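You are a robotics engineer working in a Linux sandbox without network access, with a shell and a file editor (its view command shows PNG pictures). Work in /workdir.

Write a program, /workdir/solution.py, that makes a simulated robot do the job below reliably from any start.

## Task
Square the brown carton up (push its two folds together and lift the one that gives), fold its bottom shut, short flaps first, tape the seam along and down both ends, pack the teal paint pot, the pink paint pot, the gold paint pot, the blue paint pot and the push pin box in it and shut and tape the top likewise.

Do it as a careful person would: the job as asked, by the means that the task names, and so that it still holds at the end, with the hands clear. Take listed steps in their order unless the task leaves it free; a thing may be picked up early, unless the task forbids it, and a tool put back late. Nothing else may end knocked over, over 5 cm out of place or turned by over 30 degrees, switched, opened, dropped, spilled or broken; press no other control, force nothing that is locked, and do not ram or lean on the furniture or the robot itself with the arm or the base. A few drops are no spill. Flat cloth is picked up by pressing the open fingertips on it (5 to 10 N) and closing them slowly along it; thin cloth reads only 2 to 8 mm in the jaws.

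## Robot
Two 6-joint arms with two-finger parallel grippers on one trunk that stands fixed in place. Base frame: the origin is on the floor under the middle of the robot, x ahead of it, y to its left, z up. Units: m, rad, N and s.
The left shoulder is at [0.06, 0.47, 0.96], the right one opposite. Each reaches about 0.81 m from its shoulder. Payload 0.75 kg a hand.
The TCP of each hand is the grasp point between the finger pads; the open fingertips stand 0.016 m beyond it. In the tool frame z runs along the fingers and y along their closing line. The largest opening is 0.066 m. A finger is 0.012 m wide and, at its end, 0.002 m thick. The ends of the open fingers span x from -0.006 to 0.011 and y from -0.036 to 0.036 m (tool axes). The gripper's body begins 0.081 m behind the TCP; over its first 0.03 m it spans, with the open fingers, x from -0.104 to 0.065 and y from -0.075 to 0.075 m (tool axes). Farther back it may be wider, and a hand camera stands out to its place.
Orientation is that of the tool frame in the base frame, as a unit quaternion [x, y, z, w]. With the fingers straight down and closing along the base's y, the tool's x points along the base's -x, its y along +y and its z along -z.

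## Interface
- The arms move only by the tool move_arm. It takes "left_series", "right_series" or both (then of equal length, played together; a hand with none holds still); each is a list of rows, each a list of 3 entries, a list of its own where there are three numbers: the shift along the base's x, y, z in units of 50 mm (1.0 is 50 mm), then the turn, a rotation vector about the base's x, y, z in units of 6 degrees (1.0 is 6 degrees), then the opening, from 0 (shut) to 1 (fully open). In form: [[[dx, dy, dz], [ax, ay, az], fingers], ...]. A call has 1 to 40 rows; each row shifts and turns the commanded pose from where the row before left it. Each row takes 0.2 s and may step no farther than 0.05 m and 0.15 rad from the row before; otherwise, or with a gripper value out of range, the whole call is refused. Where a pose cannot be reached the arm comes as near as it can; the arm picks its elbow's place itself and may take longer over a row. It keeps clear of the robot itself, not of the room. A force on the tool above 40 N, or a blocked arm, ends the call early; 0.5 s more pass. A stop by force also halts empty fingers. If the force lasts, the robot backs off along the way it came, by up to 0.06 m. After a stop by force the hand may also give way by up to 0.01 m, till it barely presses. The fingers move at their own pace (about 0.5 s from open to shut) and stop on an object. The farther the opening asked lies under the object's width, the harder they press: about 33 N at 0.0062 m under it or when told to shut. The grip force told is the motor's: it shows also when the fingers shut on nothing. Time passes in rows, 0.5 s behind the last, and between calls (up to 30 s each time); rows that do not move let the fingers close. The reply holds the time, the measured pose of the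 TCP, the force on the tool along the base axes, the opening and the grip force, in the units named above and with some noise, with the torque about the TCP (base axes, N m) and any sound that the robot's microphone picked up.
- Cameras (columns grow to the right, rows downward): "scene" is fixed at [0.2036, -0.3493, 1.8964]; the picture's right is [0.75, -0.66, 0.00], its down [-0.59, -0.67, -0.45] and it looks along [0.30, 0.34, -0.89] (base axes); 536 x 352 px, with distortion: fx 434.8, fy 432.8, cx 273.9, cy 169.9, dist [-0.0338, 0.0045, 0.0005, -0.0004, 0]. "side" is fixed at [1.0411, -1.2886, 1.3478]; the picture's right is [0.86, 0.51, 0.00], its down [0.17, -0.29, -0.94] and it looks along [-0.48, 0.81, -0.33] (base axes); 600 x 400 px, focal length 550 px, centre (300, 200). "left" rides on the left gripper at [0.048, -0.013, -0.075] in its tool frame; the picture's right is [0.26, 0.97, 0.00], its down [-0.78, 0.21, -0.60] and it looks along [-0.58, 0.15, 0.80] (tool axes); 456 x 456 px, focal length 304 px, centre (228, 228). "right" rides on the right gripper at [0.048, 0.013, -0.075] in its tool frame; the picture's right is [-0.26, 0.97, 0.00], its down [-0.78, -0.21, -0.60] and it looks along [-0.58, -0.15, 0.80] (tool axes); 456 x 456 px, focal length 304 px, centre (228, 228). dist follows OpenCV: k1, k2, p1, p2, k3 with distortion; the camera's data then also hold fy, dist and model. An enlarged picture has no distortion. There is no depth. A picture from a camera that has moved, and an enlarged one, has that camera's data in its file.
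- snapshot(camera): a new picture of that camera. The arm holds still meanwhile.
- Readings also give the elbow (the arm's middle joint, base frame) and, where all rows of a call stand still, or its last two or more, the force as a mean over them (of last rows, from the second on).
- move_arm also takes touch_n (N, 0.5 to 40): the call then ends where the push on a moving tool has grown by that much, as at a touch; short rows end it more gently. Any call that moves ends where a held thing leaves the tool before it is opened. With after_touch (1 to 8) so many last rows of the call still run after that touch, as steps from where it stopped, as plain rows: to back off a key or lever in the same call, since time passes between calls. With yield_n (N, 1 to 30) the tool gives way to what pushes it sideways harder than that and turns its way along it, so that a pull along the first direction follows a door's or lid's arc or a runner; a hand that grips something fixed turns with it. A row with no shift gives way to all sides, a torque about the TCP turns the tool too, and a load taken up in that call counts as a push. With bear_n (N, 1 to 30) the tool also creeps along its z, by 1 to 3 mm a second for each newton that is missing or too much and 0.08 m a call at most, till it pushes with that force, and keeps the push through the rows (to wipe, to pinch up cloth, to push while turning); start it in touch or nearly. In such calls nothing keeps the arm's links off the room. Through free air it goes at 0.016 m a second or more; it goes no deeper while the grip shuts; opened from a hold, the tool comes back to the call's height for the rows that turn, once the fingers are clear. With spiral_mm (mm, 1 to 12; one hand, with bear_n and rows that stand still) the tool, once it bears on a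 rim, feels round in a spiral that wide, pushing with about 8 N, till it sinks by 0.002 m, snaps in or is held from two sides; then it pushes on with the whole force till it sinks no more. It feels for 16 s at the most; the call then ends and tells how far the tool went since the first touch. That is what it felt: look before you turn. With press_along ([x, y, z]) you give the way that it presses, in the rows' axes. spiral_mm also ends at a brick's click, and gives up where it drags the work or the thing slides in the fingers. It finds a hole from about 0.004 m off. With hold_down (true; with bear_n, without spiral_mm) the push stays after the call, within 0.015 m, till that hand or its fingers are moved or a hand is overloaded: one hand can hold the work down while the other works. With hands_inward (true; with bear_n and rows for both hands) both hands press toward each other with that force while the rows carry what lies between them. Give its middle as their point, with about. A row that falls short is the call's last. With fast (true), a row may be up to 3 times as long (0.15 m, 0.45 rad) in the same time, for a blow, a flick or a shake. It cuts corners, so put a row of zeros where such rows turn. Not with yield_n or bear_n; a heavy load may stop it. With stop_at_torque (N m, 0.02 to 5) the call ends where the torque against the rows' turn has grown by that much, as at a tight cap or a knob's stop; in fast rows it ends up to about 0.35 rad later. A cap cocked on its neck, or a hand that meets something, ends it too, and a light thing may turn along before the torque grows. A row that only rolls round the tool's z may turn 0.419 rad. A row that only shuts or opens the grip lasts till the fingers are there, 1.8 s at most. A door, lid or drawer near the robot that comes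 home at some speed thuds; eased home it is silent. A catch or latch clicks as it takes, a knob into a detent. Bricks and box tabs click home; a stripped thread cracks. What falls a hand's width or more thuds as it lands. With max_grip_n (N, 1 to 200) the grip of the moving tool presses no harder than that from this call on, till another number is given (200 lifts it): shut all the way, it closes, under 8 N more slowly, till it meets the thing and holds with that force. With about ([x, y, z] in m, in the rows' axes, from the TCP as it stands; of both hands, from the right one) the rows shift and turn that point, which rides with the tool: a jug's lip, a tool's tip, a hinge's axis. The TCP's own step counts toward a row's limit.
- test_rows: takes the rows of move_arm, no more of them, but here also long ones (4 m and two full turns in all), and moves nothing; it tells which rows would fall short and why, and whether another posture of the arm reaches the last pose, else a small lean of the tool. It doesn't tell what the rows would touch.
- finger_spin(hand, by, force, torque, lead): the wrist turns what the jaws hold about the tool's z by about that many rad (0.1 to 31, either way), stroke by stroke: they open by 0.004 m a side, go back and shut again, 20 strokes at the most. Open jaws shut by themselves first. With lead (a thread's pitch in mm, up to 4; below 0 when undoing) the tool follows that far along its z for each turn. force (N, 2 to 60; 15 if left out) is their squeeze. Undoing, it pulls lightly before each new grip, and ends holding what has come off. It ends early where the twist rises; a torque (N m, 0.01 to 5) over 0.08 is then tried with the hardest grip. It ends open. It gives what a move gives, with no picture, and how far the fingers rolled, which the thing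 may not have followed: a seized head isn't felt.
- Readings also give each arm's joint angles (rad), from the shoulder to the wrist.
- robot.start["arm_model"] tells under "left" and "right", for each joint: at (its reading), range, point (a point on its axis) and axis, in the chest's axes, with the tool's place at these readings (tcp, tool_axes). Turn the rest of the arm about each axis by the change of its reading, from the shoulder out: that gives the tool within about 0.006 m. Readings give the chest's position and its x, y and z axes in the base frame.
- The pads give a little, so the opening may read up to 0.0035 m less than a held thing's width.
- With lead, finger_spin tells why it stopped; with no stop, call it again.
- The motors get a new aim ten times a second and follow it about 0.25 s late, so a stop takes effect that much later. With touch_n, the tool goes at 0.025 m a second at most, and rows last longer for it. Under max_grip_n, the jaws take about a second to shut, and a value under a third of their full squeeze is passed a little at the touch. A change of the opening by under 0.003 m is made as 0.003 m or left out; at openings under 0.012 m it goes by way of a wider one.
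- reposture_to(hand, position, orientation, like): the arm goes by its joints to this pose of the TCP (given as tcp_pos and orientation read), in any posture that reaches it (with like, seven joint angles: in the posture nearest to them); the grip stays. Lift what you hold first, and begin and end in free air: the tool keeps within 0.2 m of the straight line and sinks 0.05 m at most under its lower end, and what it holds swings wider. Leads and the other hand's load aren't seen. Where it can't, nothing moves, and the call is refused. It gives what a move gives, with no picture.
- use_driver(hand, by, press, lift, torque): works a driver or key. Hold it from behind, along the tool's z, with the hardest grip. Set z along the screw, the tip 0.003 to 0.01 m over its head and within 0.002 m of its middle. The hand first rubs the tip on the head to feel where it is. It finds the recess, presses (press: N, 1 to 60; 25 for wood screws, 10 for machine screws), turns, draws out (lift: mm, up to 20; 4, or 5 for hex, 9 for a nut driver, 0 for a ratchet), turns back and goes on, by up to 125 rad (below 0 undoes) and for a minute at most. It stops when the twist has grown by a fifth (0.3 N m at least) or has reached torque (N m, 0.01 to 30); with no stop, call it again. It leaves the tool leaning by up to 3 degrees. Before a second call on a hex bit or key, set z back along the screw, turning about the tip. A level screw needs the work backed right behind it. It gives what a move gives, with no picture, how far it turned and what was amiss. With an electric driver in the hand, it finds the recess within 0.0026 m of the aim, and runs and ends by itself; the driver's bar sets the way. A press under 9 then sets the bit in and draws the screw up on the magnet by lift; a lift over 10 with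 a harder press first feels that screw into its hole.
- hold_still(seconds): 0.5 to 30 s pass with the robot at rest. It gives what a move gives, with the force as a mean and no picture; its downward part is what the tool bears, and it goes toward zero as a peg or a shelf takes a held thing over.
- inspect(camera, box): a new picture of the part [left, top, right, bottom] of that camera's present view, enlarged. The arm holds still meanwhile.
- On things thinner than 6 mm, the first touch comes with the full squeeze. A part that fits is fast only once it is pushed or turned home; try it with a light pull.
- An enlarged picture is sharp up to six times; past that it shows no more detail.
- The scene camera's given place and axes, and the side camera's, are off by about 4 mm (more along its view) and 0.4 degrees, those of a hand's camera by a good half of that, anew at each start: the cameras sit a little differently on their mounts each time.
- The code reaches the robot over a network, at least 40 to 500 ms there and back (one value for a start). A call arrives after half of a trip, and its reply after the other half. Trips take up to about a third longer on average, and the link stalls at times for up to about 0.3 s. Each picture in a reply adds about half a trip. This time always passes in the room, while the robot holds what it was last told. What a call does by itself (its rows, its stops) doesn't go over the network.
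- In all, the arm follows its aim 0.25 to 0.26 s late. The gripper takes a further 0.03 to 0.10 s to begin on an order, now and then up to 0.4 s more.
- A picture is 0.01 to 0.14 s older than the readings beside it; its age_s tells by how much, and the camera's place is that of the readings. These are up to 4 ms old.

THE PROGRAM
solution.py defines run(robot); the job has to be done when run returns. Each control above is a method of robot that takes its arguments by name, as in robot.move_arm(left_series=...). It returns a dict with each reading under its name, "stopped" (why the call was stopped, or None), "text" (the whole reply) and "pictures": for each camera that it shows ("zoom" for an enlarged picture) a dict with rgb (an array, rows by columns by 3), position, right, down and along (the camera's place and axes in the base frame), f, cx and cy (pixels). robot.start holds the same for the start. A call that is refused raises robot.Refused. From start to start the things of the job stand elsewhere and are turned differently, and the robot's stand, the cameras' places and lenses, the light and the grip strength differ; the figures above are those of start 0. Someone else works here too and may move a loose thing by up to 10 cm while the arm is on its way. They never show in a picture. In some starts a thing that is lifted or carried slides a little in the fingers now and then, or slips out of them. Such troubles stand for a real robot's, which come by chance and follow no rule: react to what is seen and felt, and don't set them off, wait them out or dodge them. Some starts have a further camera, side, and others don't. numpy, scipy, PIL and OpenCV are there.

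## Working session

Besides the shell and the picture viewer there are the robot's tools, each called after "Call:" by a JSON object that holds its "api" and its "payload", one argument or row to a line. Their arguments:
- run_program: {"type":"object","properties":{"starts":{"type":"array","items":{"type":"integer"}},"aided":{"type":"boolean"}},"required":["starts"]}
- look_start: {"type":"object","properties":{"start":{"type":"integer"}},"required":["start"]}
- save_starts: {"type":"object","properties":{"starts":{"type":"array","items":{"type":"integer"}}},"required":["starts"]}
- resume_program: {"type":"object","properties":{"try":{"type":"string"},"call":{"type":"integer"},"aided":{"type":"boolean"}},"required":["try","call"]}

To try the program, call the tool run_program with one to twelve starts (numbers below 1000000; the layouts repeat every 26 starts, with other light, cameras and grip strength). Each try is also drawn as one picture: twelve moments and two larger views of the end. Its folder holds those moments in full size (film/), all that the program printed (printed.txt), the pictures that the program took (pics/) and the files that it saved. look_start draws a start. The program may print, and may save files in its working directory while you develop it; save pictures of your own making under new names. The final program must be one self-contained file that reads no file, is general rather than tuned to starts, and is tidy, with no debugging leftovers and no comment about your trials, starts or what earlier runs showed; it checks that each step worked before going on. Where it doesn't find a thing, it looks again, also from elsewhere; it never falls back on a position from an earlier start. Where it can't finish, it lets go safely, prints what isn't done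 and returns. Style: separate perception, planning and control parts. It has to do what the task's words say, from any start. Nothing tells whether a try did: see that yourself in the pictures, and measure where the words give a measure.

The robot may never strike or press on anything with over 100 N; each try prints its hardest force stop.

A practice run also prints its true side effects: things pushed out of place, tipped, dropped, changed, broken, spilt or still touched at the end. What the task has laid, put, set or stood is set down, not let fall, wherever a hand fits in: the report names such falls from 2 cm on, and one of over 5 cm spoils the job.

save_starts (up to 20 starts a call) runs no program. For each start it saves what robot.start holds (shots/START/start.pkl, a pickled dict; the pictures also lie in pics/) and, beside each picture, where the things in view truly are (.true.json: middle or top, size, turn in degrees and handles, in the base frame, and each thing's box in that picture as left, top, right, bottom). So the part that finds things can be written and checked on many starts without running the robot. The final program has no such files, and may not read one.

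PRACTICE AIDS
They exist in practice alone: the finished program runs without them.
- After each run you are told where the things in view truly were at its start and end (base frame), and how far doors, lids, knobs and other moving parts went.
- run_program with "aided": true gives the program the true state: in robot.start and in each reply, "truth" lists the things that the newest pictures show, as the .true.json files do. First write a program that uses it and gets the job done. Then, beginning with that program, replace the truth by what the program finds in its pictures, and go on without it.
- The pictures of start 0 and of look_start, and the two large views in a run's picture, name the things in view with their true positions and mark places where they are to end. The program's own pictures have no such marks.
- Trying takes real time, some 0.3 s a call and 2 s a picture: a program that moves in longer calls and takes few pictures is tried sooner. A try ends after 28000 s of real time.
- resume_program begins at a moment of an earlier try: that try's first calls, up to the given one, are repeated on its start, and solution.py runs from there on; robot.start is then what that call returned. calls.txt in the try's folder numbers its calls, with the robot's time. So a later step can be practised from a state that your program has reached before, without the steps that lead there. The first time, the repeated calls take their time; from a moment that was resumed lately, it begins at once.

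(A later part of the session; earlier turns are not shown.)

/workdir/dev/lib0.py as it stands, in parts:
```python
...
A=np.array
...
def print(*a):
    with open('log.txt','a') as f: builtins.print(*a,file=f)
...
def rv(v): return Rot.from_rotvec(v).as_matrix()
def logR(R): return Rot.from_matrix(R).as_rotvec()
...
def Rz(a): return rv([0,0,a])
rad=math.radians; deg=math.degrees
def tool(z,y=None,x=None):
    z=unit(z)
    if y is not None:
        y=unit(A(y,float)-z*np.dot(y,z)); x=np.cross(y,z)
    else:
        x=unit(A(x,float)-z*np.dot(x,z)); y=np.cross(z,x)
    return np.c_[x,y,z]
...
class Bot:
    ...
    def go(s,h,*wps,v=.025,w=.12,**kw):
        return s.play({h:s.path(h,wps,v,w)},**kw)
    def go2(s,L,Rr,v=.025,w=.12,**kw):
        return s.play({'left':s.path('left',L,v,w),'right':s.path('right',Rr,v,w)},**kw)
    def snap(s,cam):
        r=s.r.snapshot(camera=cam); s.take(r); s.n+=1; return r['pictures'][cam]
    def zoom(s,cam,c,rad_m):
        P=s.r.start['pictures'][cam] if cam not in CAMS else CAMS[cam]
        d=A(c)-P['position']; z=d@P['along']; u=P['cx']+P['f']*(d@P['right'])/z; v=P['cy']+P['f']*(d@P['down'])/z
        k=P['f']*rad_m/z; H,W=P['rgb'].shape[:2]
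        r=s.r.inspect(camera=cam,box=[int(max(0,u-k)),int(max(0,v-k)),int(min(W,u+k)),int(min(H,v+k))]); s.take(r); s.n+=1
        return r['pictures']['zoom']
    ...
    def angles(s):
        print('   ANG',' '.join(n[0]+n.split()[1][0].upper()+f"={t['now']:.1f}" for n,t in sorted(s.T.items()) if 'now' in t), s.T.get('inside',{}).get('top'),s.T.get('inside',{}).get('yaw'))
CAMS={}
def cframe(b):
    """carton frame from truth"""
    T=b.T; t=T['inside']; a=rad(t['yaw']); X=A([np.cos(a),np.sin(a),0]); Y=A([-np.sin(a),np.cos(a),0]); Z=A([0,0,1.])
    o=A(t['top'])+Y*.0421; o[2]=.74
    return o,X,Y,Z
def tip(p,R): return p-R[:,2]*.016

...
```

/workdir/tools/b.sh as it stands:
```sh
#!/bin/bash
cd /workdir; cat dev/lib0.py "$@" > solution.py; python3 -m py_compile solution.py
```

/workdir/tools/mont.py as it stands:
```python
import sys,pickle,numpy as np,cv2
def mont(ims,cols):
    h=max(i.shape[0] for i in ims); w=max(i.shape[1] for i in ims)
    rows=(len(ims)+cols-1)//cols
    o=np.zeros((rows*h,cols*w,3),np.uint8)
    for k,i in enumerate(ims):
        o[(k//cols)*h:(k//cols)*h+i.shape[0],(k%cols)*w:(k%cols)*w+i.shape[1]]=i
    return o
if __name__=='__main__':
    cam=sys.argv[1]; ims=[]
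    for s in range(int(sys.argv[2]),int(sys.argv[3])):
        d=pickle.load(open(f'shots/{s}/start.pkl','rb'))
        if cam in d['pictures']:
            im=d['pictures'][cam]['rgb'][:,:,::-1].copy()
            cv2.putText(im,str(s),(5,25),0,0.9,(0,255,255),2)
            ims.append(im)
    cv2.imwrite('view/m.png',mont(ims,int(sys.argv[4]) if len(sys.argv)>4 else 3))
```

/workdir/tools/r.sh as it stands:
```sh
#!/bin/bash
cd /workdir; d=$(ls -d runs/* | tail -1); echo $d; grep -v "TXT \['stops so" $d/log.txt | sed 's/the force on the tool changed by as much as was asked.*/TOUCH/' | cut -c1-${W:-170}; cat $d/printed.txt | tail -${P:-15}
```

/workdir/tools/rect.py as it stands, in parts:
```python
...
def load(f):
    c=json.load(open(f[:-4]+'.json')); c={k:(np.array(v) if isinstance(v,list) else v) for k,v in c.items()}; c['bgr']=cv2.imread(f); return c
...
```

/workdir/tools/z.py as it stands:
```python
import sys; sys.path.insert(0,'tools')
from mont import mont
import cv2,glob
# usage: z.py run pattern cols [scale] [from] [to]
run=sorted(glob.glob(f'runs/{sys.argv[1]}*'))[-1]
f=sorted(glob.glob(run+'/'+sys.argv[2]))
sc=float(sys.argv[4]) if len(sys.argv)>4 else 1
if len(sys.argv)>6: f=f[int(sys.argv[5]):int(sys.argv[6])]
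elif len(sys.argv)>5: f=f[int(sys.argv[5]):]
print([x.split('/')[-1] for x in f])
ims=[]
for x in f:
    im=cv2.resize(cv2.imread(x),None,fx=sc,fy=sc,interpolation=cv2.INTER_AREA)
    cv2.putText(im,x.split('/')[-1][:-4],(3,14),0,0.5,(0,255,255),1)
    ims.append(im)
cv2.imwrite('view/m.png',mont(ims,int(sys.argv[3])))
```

View /workdir/view/m.png

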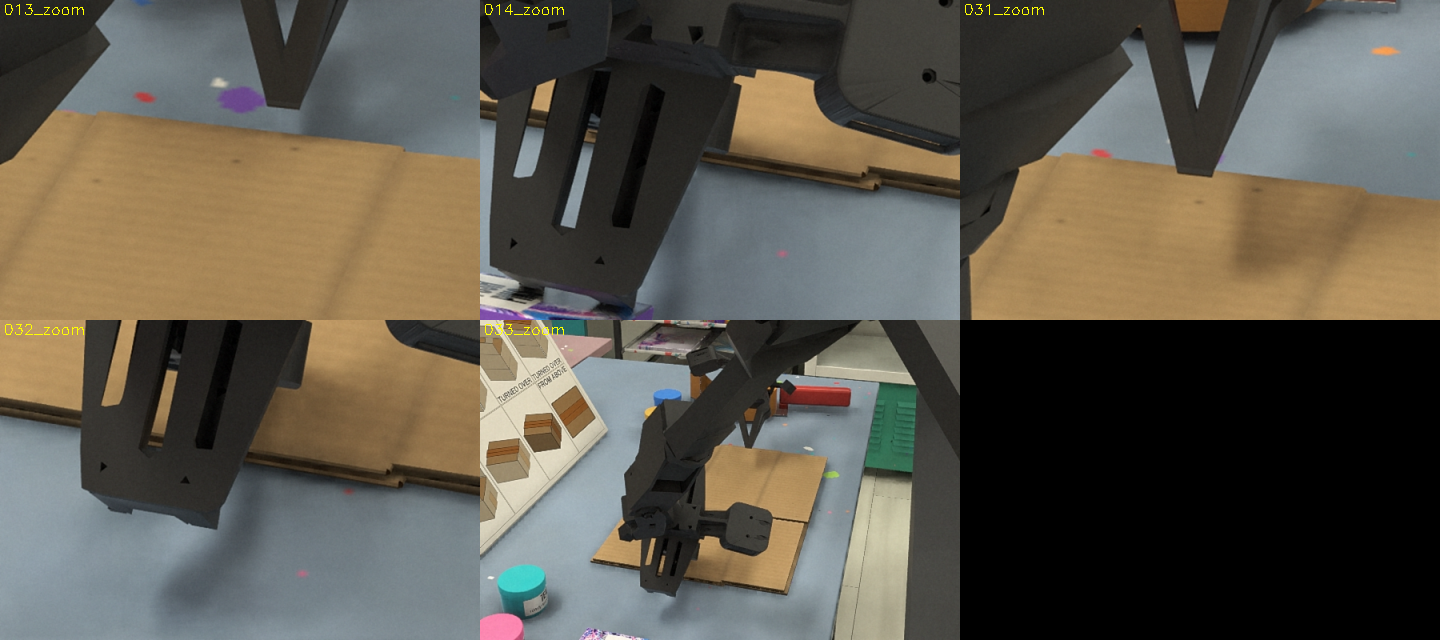

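```bash
cd /workdir && cat > dev/e8.py <<'E'
def run(robot):
    b=Bot(robot)
    o,X,Y,Z=cframe(b); print(o,X)
    def C(x,y,z): return o+x*X+y*Y+z*Z
    def tl(a,D): return -Z*np.cos(rad(a))+D*np.sin(rad(a))
    RL=tool(tl(25,X),x=-X); RR=tool(tl(-25,X),x=X)
    b.go2([(tip(C(-.13,-.03,.1),RL),RL,1)],[(tip(C(.28,-.03,.1),RR),RR,1)],quiet=True)
    b.go2([(tip(C(-.12,-.03,.02),RL),RL,1)],[(tip(C(.27,-.03,.02),RR),RR,1)],quiet=True)
    for h,x in (('left',-.105),('right',.255)):
        CAMS[h]=b.snap(h); b.zoom(h,C(x,-.048,.006),.015)
    RL=tool(tl(20,Y),x=-Y); RR=tool(tl(20,Y),x=-Y)
    b.go2([(tip(C(-.105,-.14,.08),RL),RL,1)],[(tip(C(.255,-.14,.08),RR),RR,1)],quiet=True)
    b.go2([(tip(C(-.105,-.14,.02),RL),RL,1)],[(tip(C(.255,-.14,.02),RR),RR,1)],quiet=True)
    for h,x in (('left',-.105),('right',.255)):
        CAMS[h]=b.snap(h); b.zoom(h,C(x,-.12,.006),.015)
E
tools/b.sh dev/e8.py
```

```text
(no output)
```

Call:
{"api": "run_program", "payload": {
  "starts": [20]
}}

```text
start 20: the program crashed; ended at 0 s after 0 calls; force stops 0; side effects: none; picture: runs/016_start20/film.png
truly, at the start (base frame, m): brown carton middle [0.43, 0.025, 0.742], turned -90.0 degrees; teal paint pot middle [0.59, 0.215, 0.76], turned -79.0 degrees; brown carton inside top [0.388, 0.025, 0.818], turned -90.0 degrees; pink paint pot middle [0.57, 0.3, 0.76], turned -76.0 degrees; gold paint pot middle [0.605, -0.285, 0.76], turned -99.0 degrees; blue paint pot middle [0.62, -0.37, 0.76], turned -103.0 degrees; push pin box middle [0.45, 0.28, 0.757], turned -87.0 degrees; brown carton back bottom flap middle [0.344, -0.125, 0.751], turned to 0.0 degrees (shut 90.0, open 0.0); brown carton back wall middle [0.43, -0.125, 0.751], turned to 178.0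 degrees (shut 90.0, open 0.0); brown carton front bottom flap middle [0.344, 0.025, 0.742], turned to 0.0 degrees (shut 90.0, open 0.0); brown carton left bottom flap middle [0.348, 0.055, 0.748], turned to 0.0 degrees (shut 90.0, open 0.0); brown carton back top flap middle [0.516, -0.125, 0.751], turned to 0.0 degrees (shut 90.0, open 0.0); brown carton left wall middle [0.43, 0.055, 0.748], turned to 2.0 degrees (shut 90.0, open 0.0); brown carton front top flap middle [0.516, 0.025, 0.742], turned to 0.0 degrees (shut 90.0, open 0.0); brown carton left top flap middle [0.512, 0.055, 0.748], turned to 0.0 degrees (shut 90.0, open 0.0); red tape gun middle [0.442, -0.421, 0.769], turned 10.0 degrees
truly, at the end (base frame, m): brown carton middle [0.43, 0.025, 0.742], turned -90.0 degrees; teal paint pot middle [0.59, 0.215, 0.76], turned -79.0 degrees; brown carton inside top [0.388, 0.025, 0.818], turned -90.0 degrees; pink paint pot middle [0.57, 0.3, 0.76], turned -76.0 degrees; gold paint pot middle [0.605, -0.285, 0.76], turned -99.0 degrees; blue paint pot middle [0.62, -0.37, 0.76], turned -103.0 degrees; push pin box middle [0.45, 0.28, 0.757], turned -87.0 degrees; brown carton back bottom flap middle [0.344, -0.125, 0.751], turned to 0.0 degrees (shut 90.0, open 0.0); brown carton back wall middle [0.43, -0.125, 0.751], turned to 178.0 degrees (shut 90.0, open 0.0); brown carton front bottom flap middle [0.344, 0.025, 0.742], turned to 0.0 degrees (shut 90.0, open 0.0); brown carton left bottom flap middle [0.348, 0.055, 0.748], turned to 0.0 degrees (shut 90.0, open 0.0); brown carton back top flap middle [0.516, -0.125, 0.751], turned to 0.0 degrees (shut 90.0, open 0.0); brown carton left wall middle [0.43, 0.055, 0.748], turned to 2.0 degrees (shut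 90.0, open 0.0); brown carton front top flap middle [0.516, 0.025, 0.742], turned to 0.0 degrees (shut 90.0, open 0.0); brown carton left top flap middle [0.512, 0.055, 0.748], turned to 0.0 degrees (shut 90.0, open 0.0); red tape gun middle [0.442, -0.421, 0.769], turned 10.0 degrees
truly, parts that move: brown carton back bottom flap turns from 90 (shut) to 0 (open) degrees: 0 at the start, 0 to 0 on the way, 0 at the end; brown carton back wall turns from 90 (shut) to 0 (open) degrees: 178 at the start, 178 to 178 on the way, 178 at the end; brown carton front bottom flap turns from 90 (shut) to 0 (open) degrees: 0 at the start, 0 to 0 on the way, 0 at the end; brown carton left bottom flap turns from 90 (shut) to 0 (open) degrees: 0 at the start, 0 to 0 on the way, 0 at the end; brown carton back top flap turns from 90 (shut) to 0 (open) degrees: 0 at the start, 0 to 0 on the way, 0 at the end; brown carton left wall turns from 90 (shut) to 0 (open) degrees: 2 at the start, 2 to 2 on the way, 2 at the end; brown carton front top flap turns from 90 (shut) to 0 (open) degrees: 0 at the start, 0 to 0 on the way, 0 at the end; brown carton left top flap turns from 90 (shut) to 0 (open) degrees: 0 at the start, 0 to 0 on the way, 0 at the end
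Traceback (most recent call last):
  File "solution.py", line 184, in run
    o,X,Y,Z=cframe(b); print(o,X)
            ~~~~~~^^^
  File "solution.py", line 139, in cframe
    T=b.T; t=T['inside']; a=rad(t['yaw']); X=A([np.cos(a),np.sin(a),0]); Y=A([-np.sin(a),np.cos(a),0]); Z=A([0,0,1.])
      ^^^
AttributeError: 'Bot' object has no attribute 'T'
```

Call:
{"api": "run_program", "payload": {
  "starts": [20],
  "aided": true
}}

```text
start 20: the program ran to its end; ended at 14 s after 12 calls; force stops 0; side effects: none; picture: runs/017_start20/film.png
truly, at the start (base frame, m): brown carton middle [0.43, 0.025, 0.742], turned -90.0 degrees; teal paint pot middle [0.59, 0.215, 0.76], turned -79.0 degrees; brown carton inside top [0.388, 0.025, 0.818], turned -90.0 degrees; pink paint pot middle [0.57, 0.3, 0.76], turned -76.0 degrees; gold paint pot middle [0.605, -0.285, 0.76], turned -99.0 degrees; blue paint pot middle [0.62, -0.37, 0.76], turned -103.0 degrees; push pin box middle [0.45, 0.28, 0.757], turned -87.0 degrees; brown carton back bottom flap middle [0.344, -0.125, 0.751], turned to 0.0 degrees (shut 90.0, open 0.0); brown carton back wall middle [0.43, -0.125, 0.751], turned to 178.0 degrees (shut 90.0, open 0.0); brown carton front bottom flap middle [0.344, 0.025, 0.742], turned to 0.0 degrees (shut 90.0, open 0.0); brown carton left bottom flap middle [0.348, 0.055, 0.748], turned to 0.0 degrees (shut 90.0, open 0.0); brown carton back top flap middle [0.516, -0.125, 0.751], turned to 0.0 degrees (shut 90.0, open 0.0); brown carton left wall middle [0.43, 0.055, 0.748], turned to 2.0 degrees (shut 90.0, open 0.0); brown carton front top flap middle [0.516, 0.025, 0.742], turned to 0.0 degrees (shut 90.0, open 0.0); brown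 carton left top flap middle [0.512, 0.055, 0.748], turned to 0.0 degrees (shut 90.0, open 0.0); red tape gun middle [0.442, -0.421, 0.769], turned 10.0 degrees
truly, at the end (base frame, m): brown carton middle [0.43, 0.025, 0.742], turned -90.0 degrees; teal paint pot middle [0.59, 0.215, 0.76], turned -79.0 degrees; brown carton inside top [0.388, 0.025, 0.818], turned -90.0 degrees; pink paint pot middle [0.57, 0.3, 0.76], turned -76.0 degrees; gold paint pot middle [0.605, -0.285, 0.76], turned -99.0 degrees; blue paint pot middle [0.62, -0.37, 0.76], turned -103.0 degrees; push pin box middle [0.45, 0.28, 0.757], turned -87.0 degrees; brown carton right bottom flap middle [0.348, -0.155, 0.744], turned to -0.0 degrees (shut 90.0, open 0.0); brown carton left bottom flap middle [0.348, 0.055, 0.748], turned to 0.0 degrees (shut 90.0, open 0.0); brown carton back bottom flap middle [0.344, -0.125, 0.751], turned to 0.0 degrees (shut 90.0, open 0.0); brown carton front bottom flap middle [0.344, 0.025, 0.742], turned to 0.0 degrees (shut 90.0, open 0.0); brown carton left wall middle [0.43, 0.055, 0.748], turned to 2.0 degrees (shut 90.0, open 0.0); brown carton back wall middle [0.43, -0.125, 0.751], turned to 178.0 degrees (shut 90.0, open 0.0); brown carton left top flap middle [0.512, 0.055, 0.748], turned to 0.0 degrees (shut 90.0, open 0.0); brown carton back top flap middle [0.516, -0.125, 0.751], turned to 0.0 degrees (shut 90.0, open 0.0); brown carton front top flap middle [0.516, 0.025, 0.742], turned to 0.0 degrees (shut 90.0, open 0.0)
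truly, parts that move: brown carton back bottom flap turns from 90 (shut) to 0 (open) degrees: 0 at the start, 0 to 0 on the way, 0 at the end; brown carton back wall turns from 90 (shut) to 0 (open) degrees: 178 at the start, 178 to 178 on the way, 178 at the end; brown carton front bottom flap turns from 90 (shut) to 0 (open) degrees: 0 at the start, 0 to 0 on the way, 0 at the end; brown carton left bottom flap turns from 90 (shut) to 0 (open) degrees: 0 at the start, 0 to 0 on the way, 0 at the end; brown carton back top flap turns from 90 (shut) to 0 (open) degrees: 0 at the start, 0 to 0 on the way, 0 at the end; brown carton left wall turns from 90 (shut) to 0 (open) degrees: 2 at the start, 2 to 2 on the way, 2 at the end; brown carton front top flap turns from 90 (shut) to 0 (open) degrees: 0 at the start, 0 to 0 on the way, 0 at the end; brown carton left top flap turns from 90 (shut) to 0 (open) degrees: 0 at the start, 0 to 0 on the way, 0 at the end
```

```bash
cd /workdir && tools/r.sh; python3 tools/z.py 017 'pics/00[1-9]*.png' 4 0.8; python3 tools/z.py 017 'pics/*.png' 4 0.8 4
```

```text
runs/017_start20
[0.4301 0.025  0.74  ] [ 0. -1.  0.]
['004_left.png', '005_zoom.png', '006_right.png', '007_zoom.png']
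['004_left.png', '005_zoom.png', '006_right.png', '007_zoom.png', '011_left.png', '012_zoom.png', '013_right.png', '014_zoom.png']
```

View /workdir/view/m.png

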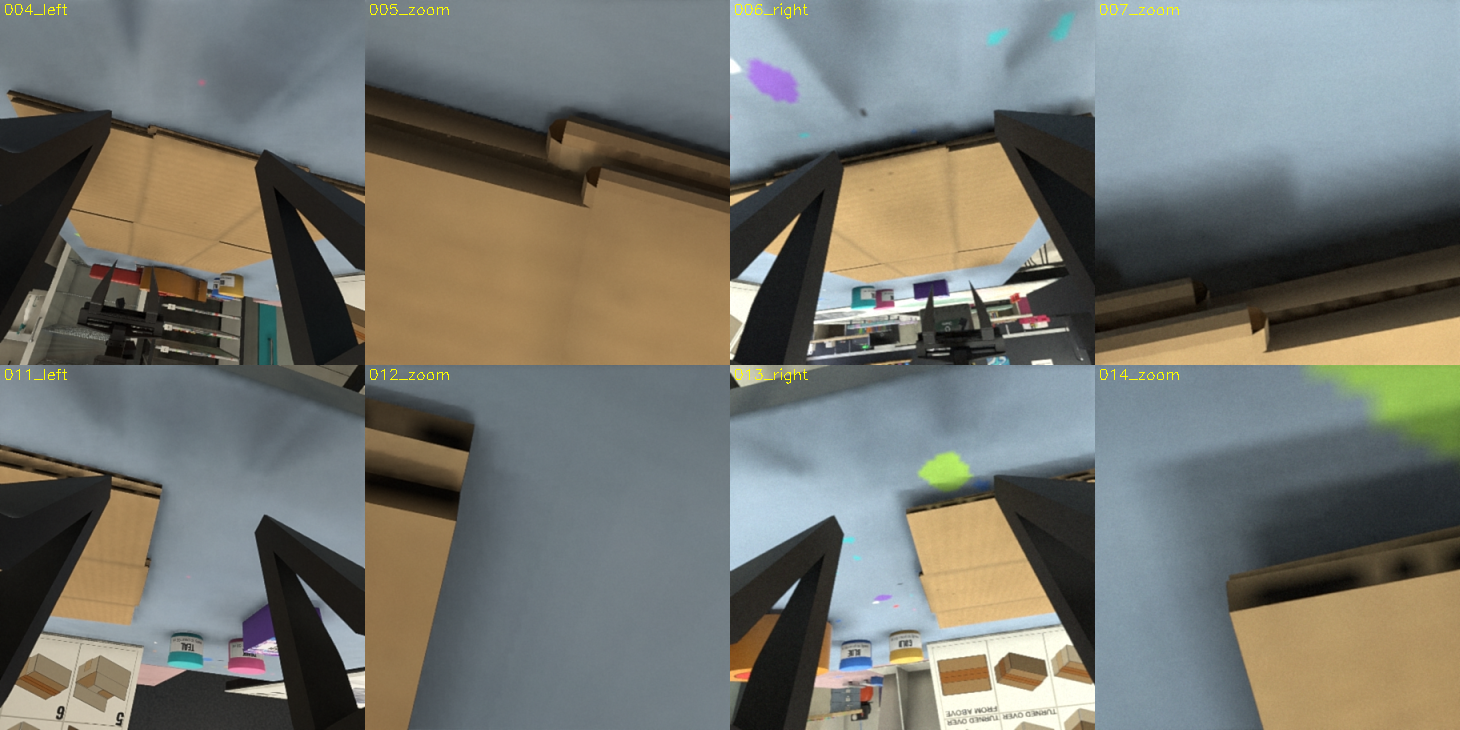

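```bash
cd /workdir && python3 - <<'E'
import cv2,numpy as np,glob
r=glob.glob('runs/017*')[0]
a=cv2.imread(r+'/pics/005_zoom.png')[80:300]; b=cv2.imread(r+'/pics/007_zoom.png')[236:456]
f=lambda x:cv2.resize(cv2.rotate((255*(x/255.)**.55).astype(np.uint8),cv2.ROTATE_180),None,fx=2.5,fy=2.5,interpolation=cv2.INTER_CUBIC)
cv2.imwrite('view/m.png',np.vstack([f(a),f(b)]))
import json
for n in ('005','007'): print(json.load(open(r+f'/pics/{n}_zoom.json')))
E
```

```text
{'position': [0.3876, 0.2322, 0.8254], 'right': [0.9627, 0.2312, -0.1401], 'down': [0.2329, -0.4468, 0.8637], 'along': [0.137, -0.8642, -0.4841], 'f': 1899.4, 'cx': 499.7, 'cy': 596.5, 'age_s': 0.038}
{'position': [0.3904, -0.3287, 0.8275], 'right': [-0.9637, 0.2278, 0.1393], 'down': [0.2297, 0.4409, 0.8677], 'along': [0.1363, 0.8682, -0.4772], 'f': 1873.8, 'cx': -61.6, 'cy': 671.7, 'age_s': 0.028}
```

View /workdir/view/m.png

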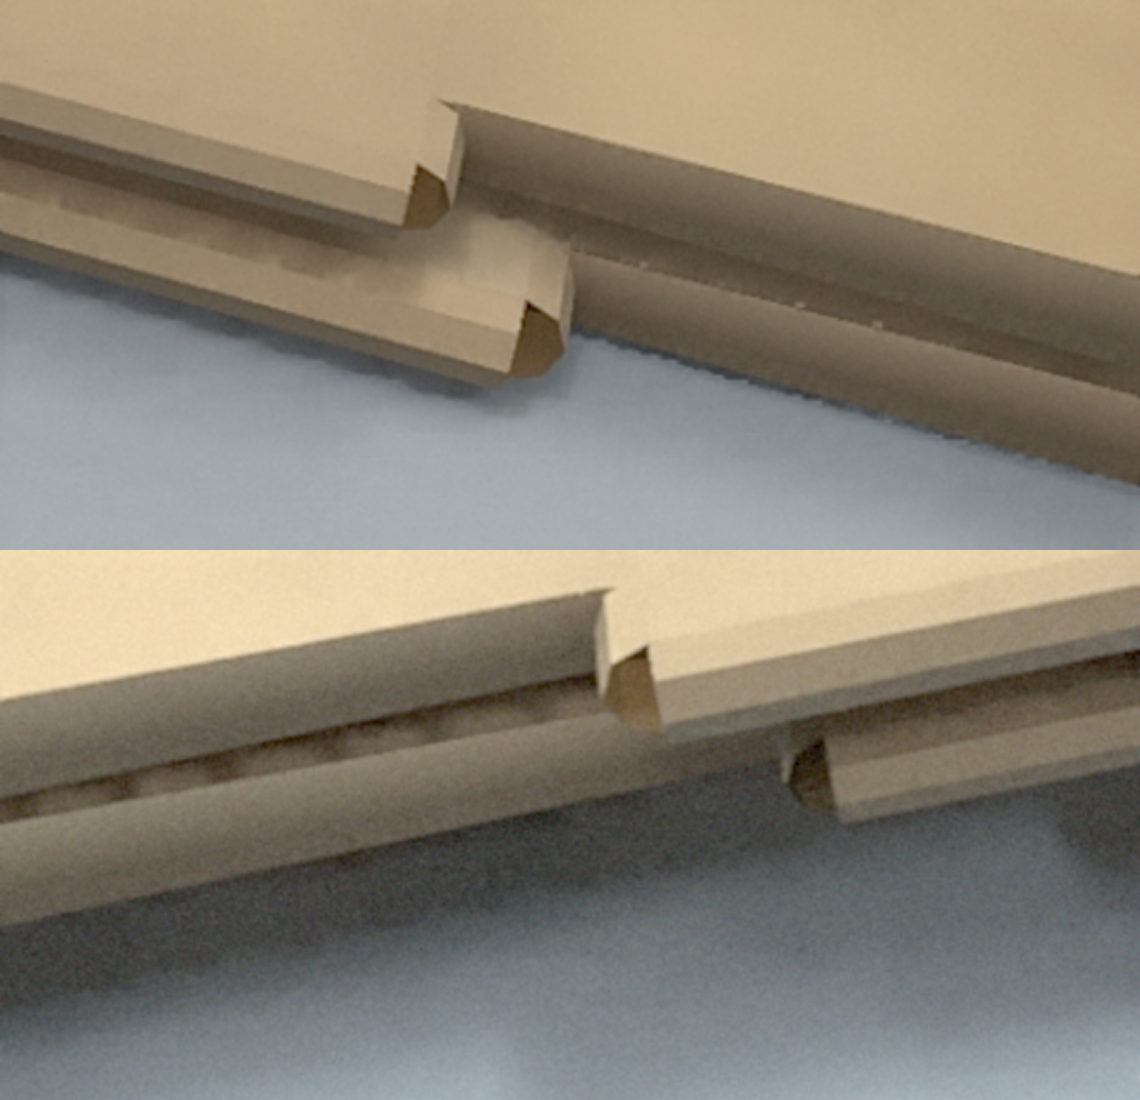

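```bash
cd /workdir && cat > dev/e7.py <<'E'
def run(robot):
    b=Bot(robot)
    for aL,aR,dzl,dzr in [(20,40,0,0),(28,35,0,.002),(5,30,0,.0)]:
        print('TRIAL',aL,aR,dzl,dzr)
        o,X,Y,Z=cframe(b); print(o,X)
        def C(x,y,z): return o+x*X+y*Y+z*Z
        def tl(a,D): return -Z*np.cos(rad(a))+D*np.sin(rad(a))
        RL=tool(tl(aL,X),y=Y); RR=tool(tl(-aR,X),y=-Y)
        b.go2([(tip(C(-.125,0,.06),RL),RL,.7)],[(tip(C(.275,0,.06),RR),RR,.7)],quiet=True)
        b.go2([(tip(C(-.125,0,.015),RL),RL,.7)],[(tip(C(.275,0,.015),RR),RR,.7)],quiet=True)
        b.go('left',(tip(C(-.125,0,-.015),RL),),v=.004,touch_n=6)
        b.go('right',(tip(C(.275,0,-.015),RR),),v=.004,touch_n=6)
        zl=b.p['left'][2]; zr=b.p['right'][2]
        want={'left':tip(C(-.105,0,0),RL),'right':tip(C(.255,0,0),RR)}; want['left'][2]=zl+dzl-.001; want['right'][2]=zr+dzr
        RS={'left':RL,'right':RR}
        def step(dl,dr,g=.7,dz=0,quiet=False):
            n={}
            for h,d in (('left',dl),('right',dr)):
                e=want[h]-b.p[h]; e-=X*(e@X)
                n[h]=(b.cmd[h][0]+g*e+X*d+Z*dz-A([.4*abs(d),0,0])*(b.F[h]@X*np.sign(-d)>8),rv(.5*logR(RS[h]@b.R[h].T))@b.cmd[h][1])
            b.go2([n['left']],[n['right']],v=.004,quiet=quiet)
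        step(0,0,0,-.003,True)
        step(.012,-.012,quiet=True)
        for i in range(10):
            step(.007,-.007,quiet=i<3)
            if abs(b.F['right']@X)>22 or b.T['left wall']['now']>4: break
        b.angles()
        for i in range(4):
            want['right'][2]+=.006
            step(.002,-.003,1); b.angles()
        b.zoom('side',C(-.105,0,.0),.05); b.zoom('side',C(.07,0,.05),.22)
        if b.T['left wall']['now']>5: break
        b.go2([(b.p['left']-X*.03,RL)],[(b.p['right']+X*.03-Z*.02,RR)],v=.01,quiet=True)
E
tools/b.sh dev/e7.py
```

```text
(no output)
```

Call:
{"api": "run_program", "payload": {
  "starts": [20],
  "aided": true
}}

```text
start 20: the program ran to its end; ended at 32 s after 22 calls; force stops 1, the hardest at 42 N; side effects: kit carton right is still touched; kit carton back is still touched; kit carton left is still touched; picture: runs/018_start20/film.png
truly, at the start (base frame, m): brown carton middle [0.43, 0.025, 0.742], turned -90.0 degrees; teal paint pot middle [0.59, 0.215, 0.76], turned -79.0 degrees; brown carton inside top [0.388, 0.025, 0.818], turned -90.0 degrees; pink paint pot middle [0.57, 0.3, 0.76], turned -76.0 degrees; gold paint pot middle [0.605, -0.285, 0.76], turned -99.0 degrees; blue paint pot middle [0.62, -0.37, 0.76], turned -103.0 degrees; push pin box middle [0.45, 0.28, 0.757], turned -87.0 degrees; brown carton back bottom flap middle [0.344, -0.125, 0.751], turned to 0.0 degrees (shut 90.0, open 0.0); brown carton back wall middle [0.43, -0.125, 0.751], turned to 178.0 degrees (shut 90.0, open 0.0); brown carton front bottom flap middle [0.344, 0.025, 0.742], turned to 0.0 degrees (shut 90.0, open 0.0); brown carton left bottom flap middle [0.348, 0.055, 0.748],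 turned to 0.0 degrees (shut 90.0, open 0.0); brown carton back top flap middle [0.516, -0.125, 0.751], turned to 0.0 degrees (shut 90.0, open 0.0); brown carton left wall middle [0.43, 0.055, 0.748], turned to 2.0 degrees (shut 90.0, open 0.0); brown carton front top flap middle [0.516, 0.025, 0.742], turned to 0.0 degrees (shut 90.0, open 0.0); brown carton left top flap middle [0.512, 0.055, 0.748], turned to 0.0 degrees (shut 90.0, open 0.0); red tape gun middle [0.442, -0.421, 0.769], turned 10.0 degrees
truly, at the end (base frame, m): brown carton middle [0.431, 0.026, 0.742], turned -91.0 degrees; teal paint pot middle [0.59, 0.215, 0.76], turned -79.0 degrees; brown carton inside top [0.389, 0.027, 0.818], turned -91.0 degrees; pink paint pot middle [0.57, 0.3, 0.76], turned -76.0 degrees; gold paint pot middle [0.605, -0.285, 0.76], turned -99.0 degrees; blue paint pot middle [0.62, -0.37, 0.76], turned -103.0 degrees; push pin box middle [0.45, 0.28, 0.757], turned -87.0 degrees; brown carton left wall middle [0.431, 0.058, 0.76], turned to 11.4 degrees (shut 90.0, open 0.0); brown carton right wall middle [0.428, -0.153, 0.757], turned to 11.4 degrees (shut 90.0, open 0.0); brown carton left top flap middle [0.514, 0.057, 0.76], turned to 0.0 degrees (shut 90.0, open 0.0); brown carton back wall middle [0.429, -0.121, 0.775], turned to 168.6 degrees (shut 90.0, open 0.0); brown carton right bottom flap middle [0.346, -0.152, 0.757], turned to -0.0 degrees (shut 90.0, open 0.0); brown carton left bottom flap middle [0.349, 0.059, 0.76], turned to 0.0 degrees (shut 90.0, open 0.0); brown carton right top flap middle [0.511, -0.154, 0.757], turned to -0.0 degrees (shut 90.0, open 0.0); brown carton front top flap middle [0.517, 0.025, 0.742], turned to 0.1 degrees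 (shut 90.0, open 0.0); brown carton back bottom flap middle [0.342, -0.12, 0.775], turned to 0.0 degrees (shut 90.0, open 0.0)
truly, parts that move: brown carton back bottom flap turns from 90 (shut) to 0 (open) degrees: 0 at the start, 0 to 0 on the way, 0 at the end; brown carton back wall turns from 90 (shut) to 0 (open) degrees: 178 at the start, 168.6 to 178 on the way, 168.6 at the end; brown carton front bottom flap turns from 90 (shut) to 0 (open) degrees: 0 at the start, 0 to 0 on the way, -0 at the end; brown carton left bottom flap turns from 90 (shut) to 0 (open) degrees: 0 at the start, 0 to 0 on the way, 0 at the end; brown carton back top flap turns from 90 (shut) to 0 (open) degrees: 0 at the start, 0 to 0 on the way, 0 at the end; brown carton left wall turns from 90 (shut) to 0 (open) degrees: 2 at the start, 2 to 11.4 on the way, 11.4 at the end; brown carton front top flap turns from 90 (shut) to 0 (open) degrees: 0 at the start, 0 to 0.1 on the way, 0.1 at the end; brown carton left top flap turns from 90 (shut) to 0 (open) degrees: 0 at the start, 0 to 0 on the way, 0 at the end
```

```bash
cd /workdir && tools/r.sh | sed 's/ANG.*lW/lW/'; python3 tools/z.py 018 'pics/*zoom.png' 4 0.6
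```

```text
runs/018_start20
TRIAL 20 40 0 0
[0.4301 0.025  0.74  ] [ 0. -1.  0.]
#3 l p 427 158 757 e -4 2 17 | -0 2 -0 F 0 0 2 w 46.2
   STOPPED stopped in row 7 (left hand): TOUCH
#4 r p 424 -261 764 e -6 -0 27 | 1 2 1 F -1 0 1 w 46.2
   STOPPED stopped in row 5 (right hand): TOUCH
#10 l p 431 139 757 e 15 21 4 | 1 -0 2 F -9 16 11 w 45.8
#10 r p 432 -240 764 e 9 -20 2 | -1 -0 -2 F -3 -12 8 w 46.4
#11 l p 432 138 757 e 19 28 5 | 1 -0 2 F -10 22 15 w 45.6
#11 r p 433 -240 764 e 14 -27 1 | -1 -0 -3 F -4 -13 7 w 46.0
#12 l p 432 138 757 e 23 35 5 | 1 0 3 F -8 23 18 w 45.4
#12 r p 434 -240 764 e 20 -33 1 | -1 -0 -5 F -0 -18 9 w 45.8
#13 l p 432 138 756 e 27 42 5 | 2 0 3 F -6 27 22 w 45.4
#13 r p 436 -240 764 e 27 -41 1 | -1 -1 -6 F 4 -22 10 w 46.0
#14 l p 432 138 757 e 31 49 6 | 2 0 3 F -0 -1 3 w 45.4
#14 r p 435 -241 764 e 34 -48 0 | -1 -0 -7 F -0 -1 1 w 46.0
   STOPPED stopped in row 3 (left hand): the force on the tool passed its limit at 42 N (the readings are from after the 
#15 l p 432 138 757 e 1 7 1 | 0 0 0 F -6 7 2 w 46.0
#15 r p 436 -241 764 e 4 -7 0 | -0 -0 -1 F 3 -5 3 w 46.2
#16 l p 433 138 757 e 4 14 1 | 1 0 1 F -8 12 7 w 45.8
#16 r p 435 -241 764 e 8 -14 -0 | -0 -0 -2 F -2 -8 3 w 46.0
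   lW=2.0 [0.389, 0.027, 0.819] -90.0
#17 l p 435 137 757 e 10 15 1 | 1 -0 1 F -3 9 6 w 46.0
#17 r p 433 -242 764 e 12 -18 -6 | -1 0 -3 F 7 -6 -5 w 46.2
   lW=2.0 [0.389, 0.027, 0.819] -91.0
#18 l p 435 137 756 e 16 17 2 | 1 -1 1 F 4 6 8 w 45.8
#18 r p 431 -242 774 e 12 -22 -8 | -1 0 -3 F 7 -7 -5 w 46.2
   lW=2.3 [0.389, 0.029, 0.821] -91.0
#19 l p 435 137 756 e 21 18 2 | 0 -1 2 F 7 6 6 w 46.2
#19 r p 431 -242 781 e 13 -24 -9 | -1 0 -4 F 5 -9 -4 w 46.2
   lW=7.1 [0.389, 0.027, 0.819] -91.0
#20 l p 435 137 756 e 26 20 2 | 0 -1 3 F 8 7 4 w 46.4
#20 r p 430 -240 790 e 15 -25 -8 | -1 0 -4 F 7 -9 -4 w 46.2
   lW=11.4 [0.389, 0.027, 0.818] -91.0
['026_zoom.png', '027_zoom.png']
```

View /workdir/view/m.png

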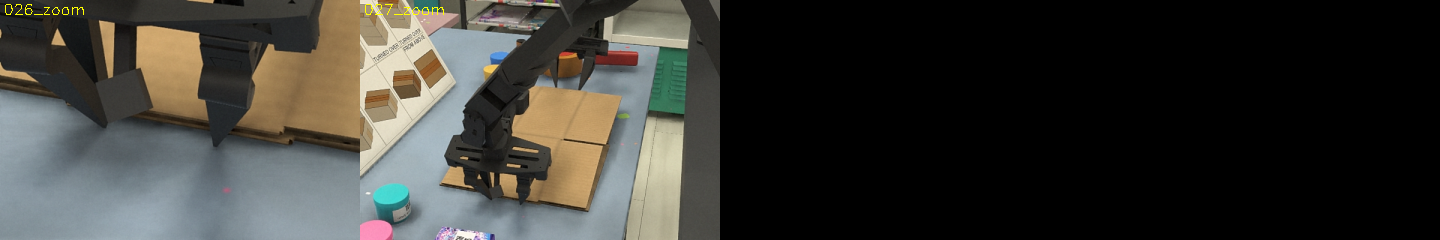

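```bash
cd /workdir && cat > tools/layouts.py <<'E'
import json,glob,numpy as np,cv2
ims=[]
for s in list(range(14))+[16]:
    T={}
    for f in glob.glob(f'/workdir/shots/{s}/pics/*.true.json'):
        for t in json.load(open(f))['things']: T[t['name']]=t
    S=330; im=np.full((290,400,3),255,np.uint8)
    P=lambda p:(int(200-p[1]*S),int(290-(p[0]-.05)*S))
    def rect(c,yaw,x0,x1,y0,y1,col):
        a=np.radians(yaw); X=np.array([np.cos(a),np.sin(a)]); Y=np.array([-X[1],X[0]]); c=np.array(c[:2])
        cv2.polylines(im,[np.array([P(c+x*X+y*Y) for x,y in((x0,y0),(x1,y0),(x1,y1),(x0,y1))])],True,col)
    for g in np.arange(-.6,.9,.1):
        cv2.line(im,P((g,-.7)),P((g,.7)),(230,230,230)); cv2.line(im,P((0,g)),P((1,g)),(230,230,230))
    cv2.line(im,P((.4,-.7)),P((.4,.7)),(180,180,180)); cv2.line(im,P((0,0)),P((1,0)),(180,180,180))
    for n,t in T.items():
        if n=='brown carton': rect(t['centre'],t['yaw'],-.105,.255,-.124,.124,(30,80,150)); rect(t['centre'],t['yaw'],-.105,.105,-.048,.048,(30,80,150))
        if 'pot' in n: cv2.circle(im,P(t['centre']),int(.0255*S),{'t':(180,180,0),'p':(200,100,255),'g':(0,200,230),'b':(255,80,0)}[n[0]],-1)
        if 'pin box' in n: rect(t['centre'],t['yaw'],-.025,.025,-.0375,.0375,(150,0,100))
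        if 'gun' in n: rect(t['centre'],t['yaw'],-.1535,.1535,-.0625,.0625,(0,0,255))
        if 'leaflet' in n: rect(t['centre'],t['yaw'],-t['size'][0]/2,t['size'][0]/2,-t['size'][1]/2,t['size'][1]/2,(0,0,0)); print(s,t['centre'],t['size'],t['yaw'])
    cv2.putText(im,str(s),(5,20),0,.7,(0,0,0)); cv2.rectangle(im,(0,0),(399,289),(0,0,0)); ims.append(im)
ims.append(ims[0]*0)
cv2.imwrite('view/layouts.png',np.vstack([np.hstack(ims[i:i+4]) for i in range(0,16,4)]))
E
python3 tools/layouts.py
```

```text
0 [0.788, 0.076, 0.873] [0.42, 0.193, 0.265] -88.0
6 [0.801, 0.055, 0.873] [0.42, 0.193, 0.265] -90.0
8 [0.724, 0.112, 0.873] [0.42, 0.193, 0.265] -93.0
```

View /workdir/view/layouts.png

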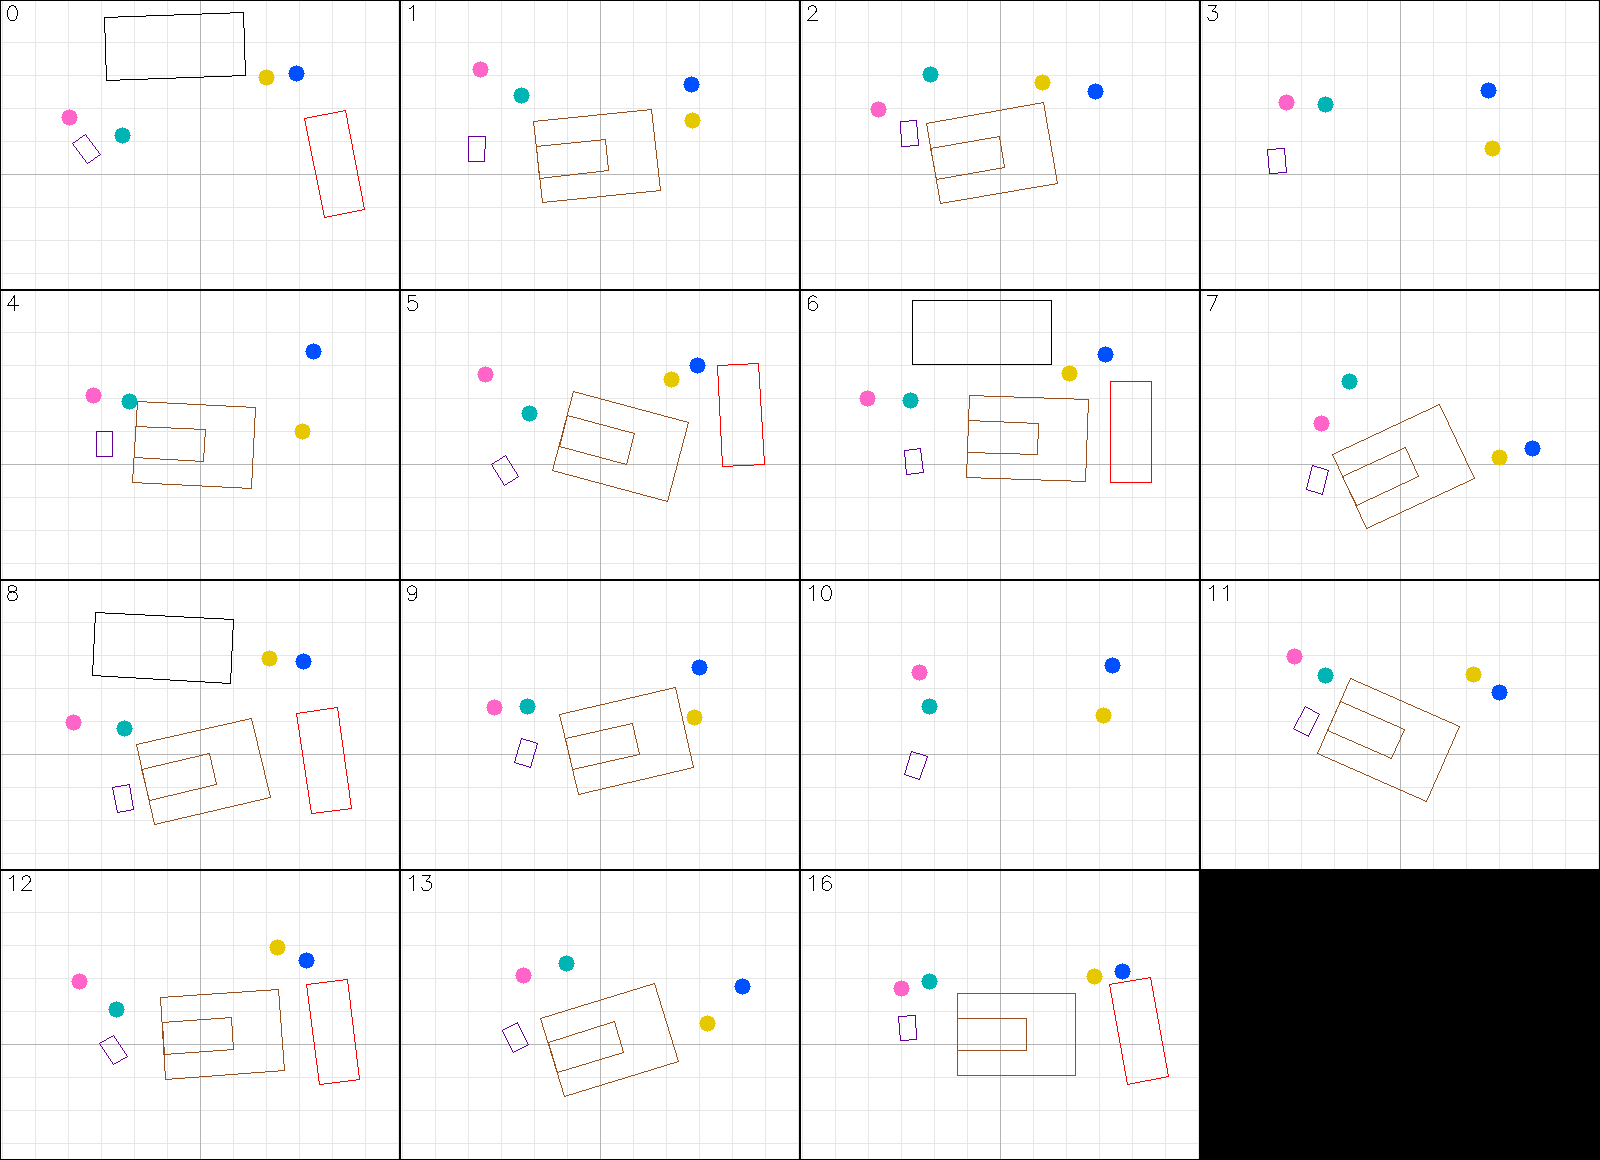

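```bash
cd /workdir && tail -4 runs/018*/calls.txt | cut -c1-200; cat > dev/e9.py <<'E'
def run(robot):
    b=Bot(robot); b.g={'left':.7,'right':.7}
    b.snap('scene')
    o=A([.431,.026,.74]); X=Rz(rad(-91))[:,0]; Y=Rz(rad(-91))[:,1]; Z=A([0,0,1.])
    def C(x,y,z): return o+x*X+y*Y+z*Z
    def tl(a,D): return -Z*np.cos(rad(a))+D*np.sin(rad(a))
    RR=tool(tl(-40,X),y=-Y); RL=tool(tl(20,X),y=Y)
    def arc(a,r=.143): return (tip(C(.105+r*np.cos(rad(a)),0,.0035+r*np.sin(rad(a))),RR),RR)
    pl=b.p['left'].copy()
    b.go2([(pl+X*.008,RL)],[arc(20,.135),arc(30,.135),arc(40,.135)],v=.008); b.angles()
    b.go('right',arc(50,.135),v=.008); b.angles()
    b.zoom('side',C(.07,0,.05),.22)
    RL=tool(tl(48,X),y=Y)
    b.go('left',(tip(C(-.115,0,.01),RL),RL),v=.008); b.angles()
    b.go('right',arc(60,.135),arc(70,.13),v=.008); b.angles()
    b.go('right',arc(80,.13),v=.008); b.angles()
    b.go('right',arc(90,.13),v=.008); b.angles()
    b.zoom('side',C(.07,0,.05),.22)
    for a in (85,80,70,60,45):
        b.go('right',arc(a,.13),v=.008); b.angles()
    b.r.hold_still(seconds=5); b.zoom('side',C(.07,0,.05),.22); b.angles()
E
tools/b.sh dev/e9.py
```

```text
19 29.3 s move_arm
20 30.5 s move_arm
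21 30.8 s inspect
22 31.3 s inspect
```

Call:
{"api": "resume_program", "payload": {
  "try": "018_start20",
  "call": 22,
  "aided": true
}}

```text
start 20: the program crashed; ended at 36 s after 3 calls; force stops 1, the hardest at 42 N; side effects: kit carton right is still touched; kit carton back is still touched; kit carton left is still touched; picture: runs/019_start20/film.png
truly, at the start (base frame, m): brown carton middle [0.43, 0.025, 0.742], turned -90.0 degrees; teal paint pot middle [0.59, 0.215, 0.76], turned -79.0 degrees; brown carton inside top [0.388, 0.025, 0.818], turned -90.0 degrees; pink paint pot middle [0.57, 0.3, 0.76], turned -76.0 degrees; gold paint pot middle [0.605, -0.285, 0.76], turned -99.0 degrees; blue paint pot middle [0.62, -0.37, 0.76], turned -103.0 degrees; push pin box middle [0.45, 0.28, 0.757], turned -87.0 degrees; brown carton back bottom flap middle [0.344, -0.125, 0.751], turned to 0.0 degrees (shut 90.0, open 0.0); brown carton back wall middle [0.43, -0.125, 0.751], turned to 178.0 degrees (shut 90.0, open 0.0); brown carton front bottom flap middle [0.344, 0.025, 0.742], turned to 0.0 degrees (shut 90.0, open 0.0); brown carton left bottom flap middle [0.348, 0.055, 0.748], turned to 0.0 degrees (shut 90.0, open 0.0); brown carton back top flap middle [0.516, -0.125, 0.751], turned to 0.0 degrees (shut 90.0, open 0.0); brown carton left wall middle [0.43, 0.055, 0.748], turned to 2.0 degrees (shut 90.0, open 0.0); brown carton front top flap middle [0.516, 0.025, 0.742], turned to 0.0 degrees (shut 90.0, open 0.0); brown carton left top flap middle [0.512, 0.055, 0.748], turned to 0.0 degrees (shut 90.0, open 0.0); red tape gun middle [0.442, -0.421, 0.769], turned 10.0 degrees
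truly, at the end (base frame, m): brown carton middle [0.429, 0.028, 0.742], turned -90.0 degrees; teal paint pot middle [0.59, 0.215, 0.76], turned -79.0 degrees; brown carton inside top [0.387, 0.027, 0.819], turned -90.0 degrees; pink paint pot middle [0.57, 0.3, 0.76], turned -76.0 degrees; gold paint pot middle [0.605, -0.285, 0.76], turned -99.0 degrees; blue paint pot middle [0.62, -0.37, 0.76], turned -103.0 degrees; push pin box middle [0.45, 0.28, 0.757], turned -87.0 degrees; brown carton left wall middle [0.429, 0.087, 0.804], turned to 51.1 degrees (shut 90.0, open 0.0); brown carton right wall middle [0.428, -0.126, 0.8], turned to 51.1 degrees (shut 90.0, open 0.0); brown carton left top flap middle [0.512, 0.086, 0.804], turned to -0.2 degrees (shut 90.0, open 0.0); brown carton left bottom flap middle [0.347, 0.087, 0.804], turned to 0.0 degrees (shut 90.0, open 0.0); brown carton back wall middle [0.429, -0.067, 0.862], turned to 128.9 degrees (shut 90.0, open 0.0); brown carton right top flap middle [0.511, -0.126, 0.8], turned to 0.4 degrees (shut 90.0, open 0.0); brown carton right bottom flap middle [0.346, -0.126, 0.8], turned to -0.0 degrees (shut 90.0, open 0.0); brown carton front top flap middle [0.515, 0.027, 0.743], turned to 1.1 degrees (shut 90.0, open 0.0); brown carton back top flap middle [0.515, -0.068, 0.862], turned to 0.0 degrees (shut 90.0, open 0.0)
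truly, parts that move: brown carton back bottom flap turns from 90 (shut) to 0 (open) degrees: 0 at the start, 0 to 0 on the way, 0 at the end; brown carton back wall turns from 90 (shut) to 0 (open) degrees: 178 at the start, 128.9 to 178 on the way, 128.9 at the end; brown carton front bottom flap turns from 90 (shut) to 0 (open) degrees: 0 at the start, 0 to 0 on the way, 0 at the end; brown carton left bottom flap turns from 90 (shut) to 0 (open) degrees: 0 at the start, 0 to 0 on the way, 0 at the end; brown carton back top flap turns from 90 (shut) to 0 (open) degrees: 0 at the start, 0 to 0 on the way, 0 at the end; brown carton left wall turns from 90 (shut) to 0 (open) degrees: 2 at the start, 2 to 51.1 on the way, 51.1 at the end; brown carton front top flap turns from 90 (shut) to 0 (open) degrees: 0 at the start, 0 to 1.1 on the way, 1.1 at the end; brown carton left top flap turns from 90 (shut) to 0 (open) degrees: 0 at the start, -0.2 to 0 on the way, -0.2 at the end
Traceback (most recent call last):
  File "solution.py", line 193, in run
    b.zoom('side',C(.07,0,.05),.22)
    ~~~~~~^^^^^^^^^^^^^^^^^^^^^^^^^
  File "solution.py", line 125, in zoom
    P=s.r.start['pictures'][cam] if cam not in CAMS else CAMS[cam]
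      ~~~~~~~~~~~~~~~~~~~~~^^^^^
KeyError: 'side'
```

```bash
cd /workdir && tools/r.sh | sed 's/ANG.*lW/lW/'; python3 tools/z.py 019 'pics/*zoom.png' 4 0.7
```

```text
runs/019_start20
#2 l p 433 139 757 e -1 10 0 | 1 1 1 F -6 21 10 w 46.0
#2 r p 438 -214 845 e 10 -21 3 | -0 -0 -1 F -9 -27 12 w 46.7
   lW=34.8 rB=-0.0 [0.386, 0.028, 0.819] -91.0
#3 r p 439 -187 876 e 11 -11 17 | 1 -1 -1 F -10 -26 21 w 46.9
   lW=50.5 rB=-0.0 [0.387, 0.027, 0.819] -90.0
Traceback (most recent call last):
  File "solution.py", line 193, in run
    b.zoom('side',C(.07,0,.05),.22)
    ~~~~~~^^^^^^^^^^^^^^^^^^^^^^^^^
  File "solution.py", line 125, in zoom
    P=s.r.start['pictures'][cam] if cam not in CAMS else CAMS[cam]
      ~~~~~~~~~~~~~~~~~~~~~^^^^^
KeyError: 'side'
['028_zoom.png']
```

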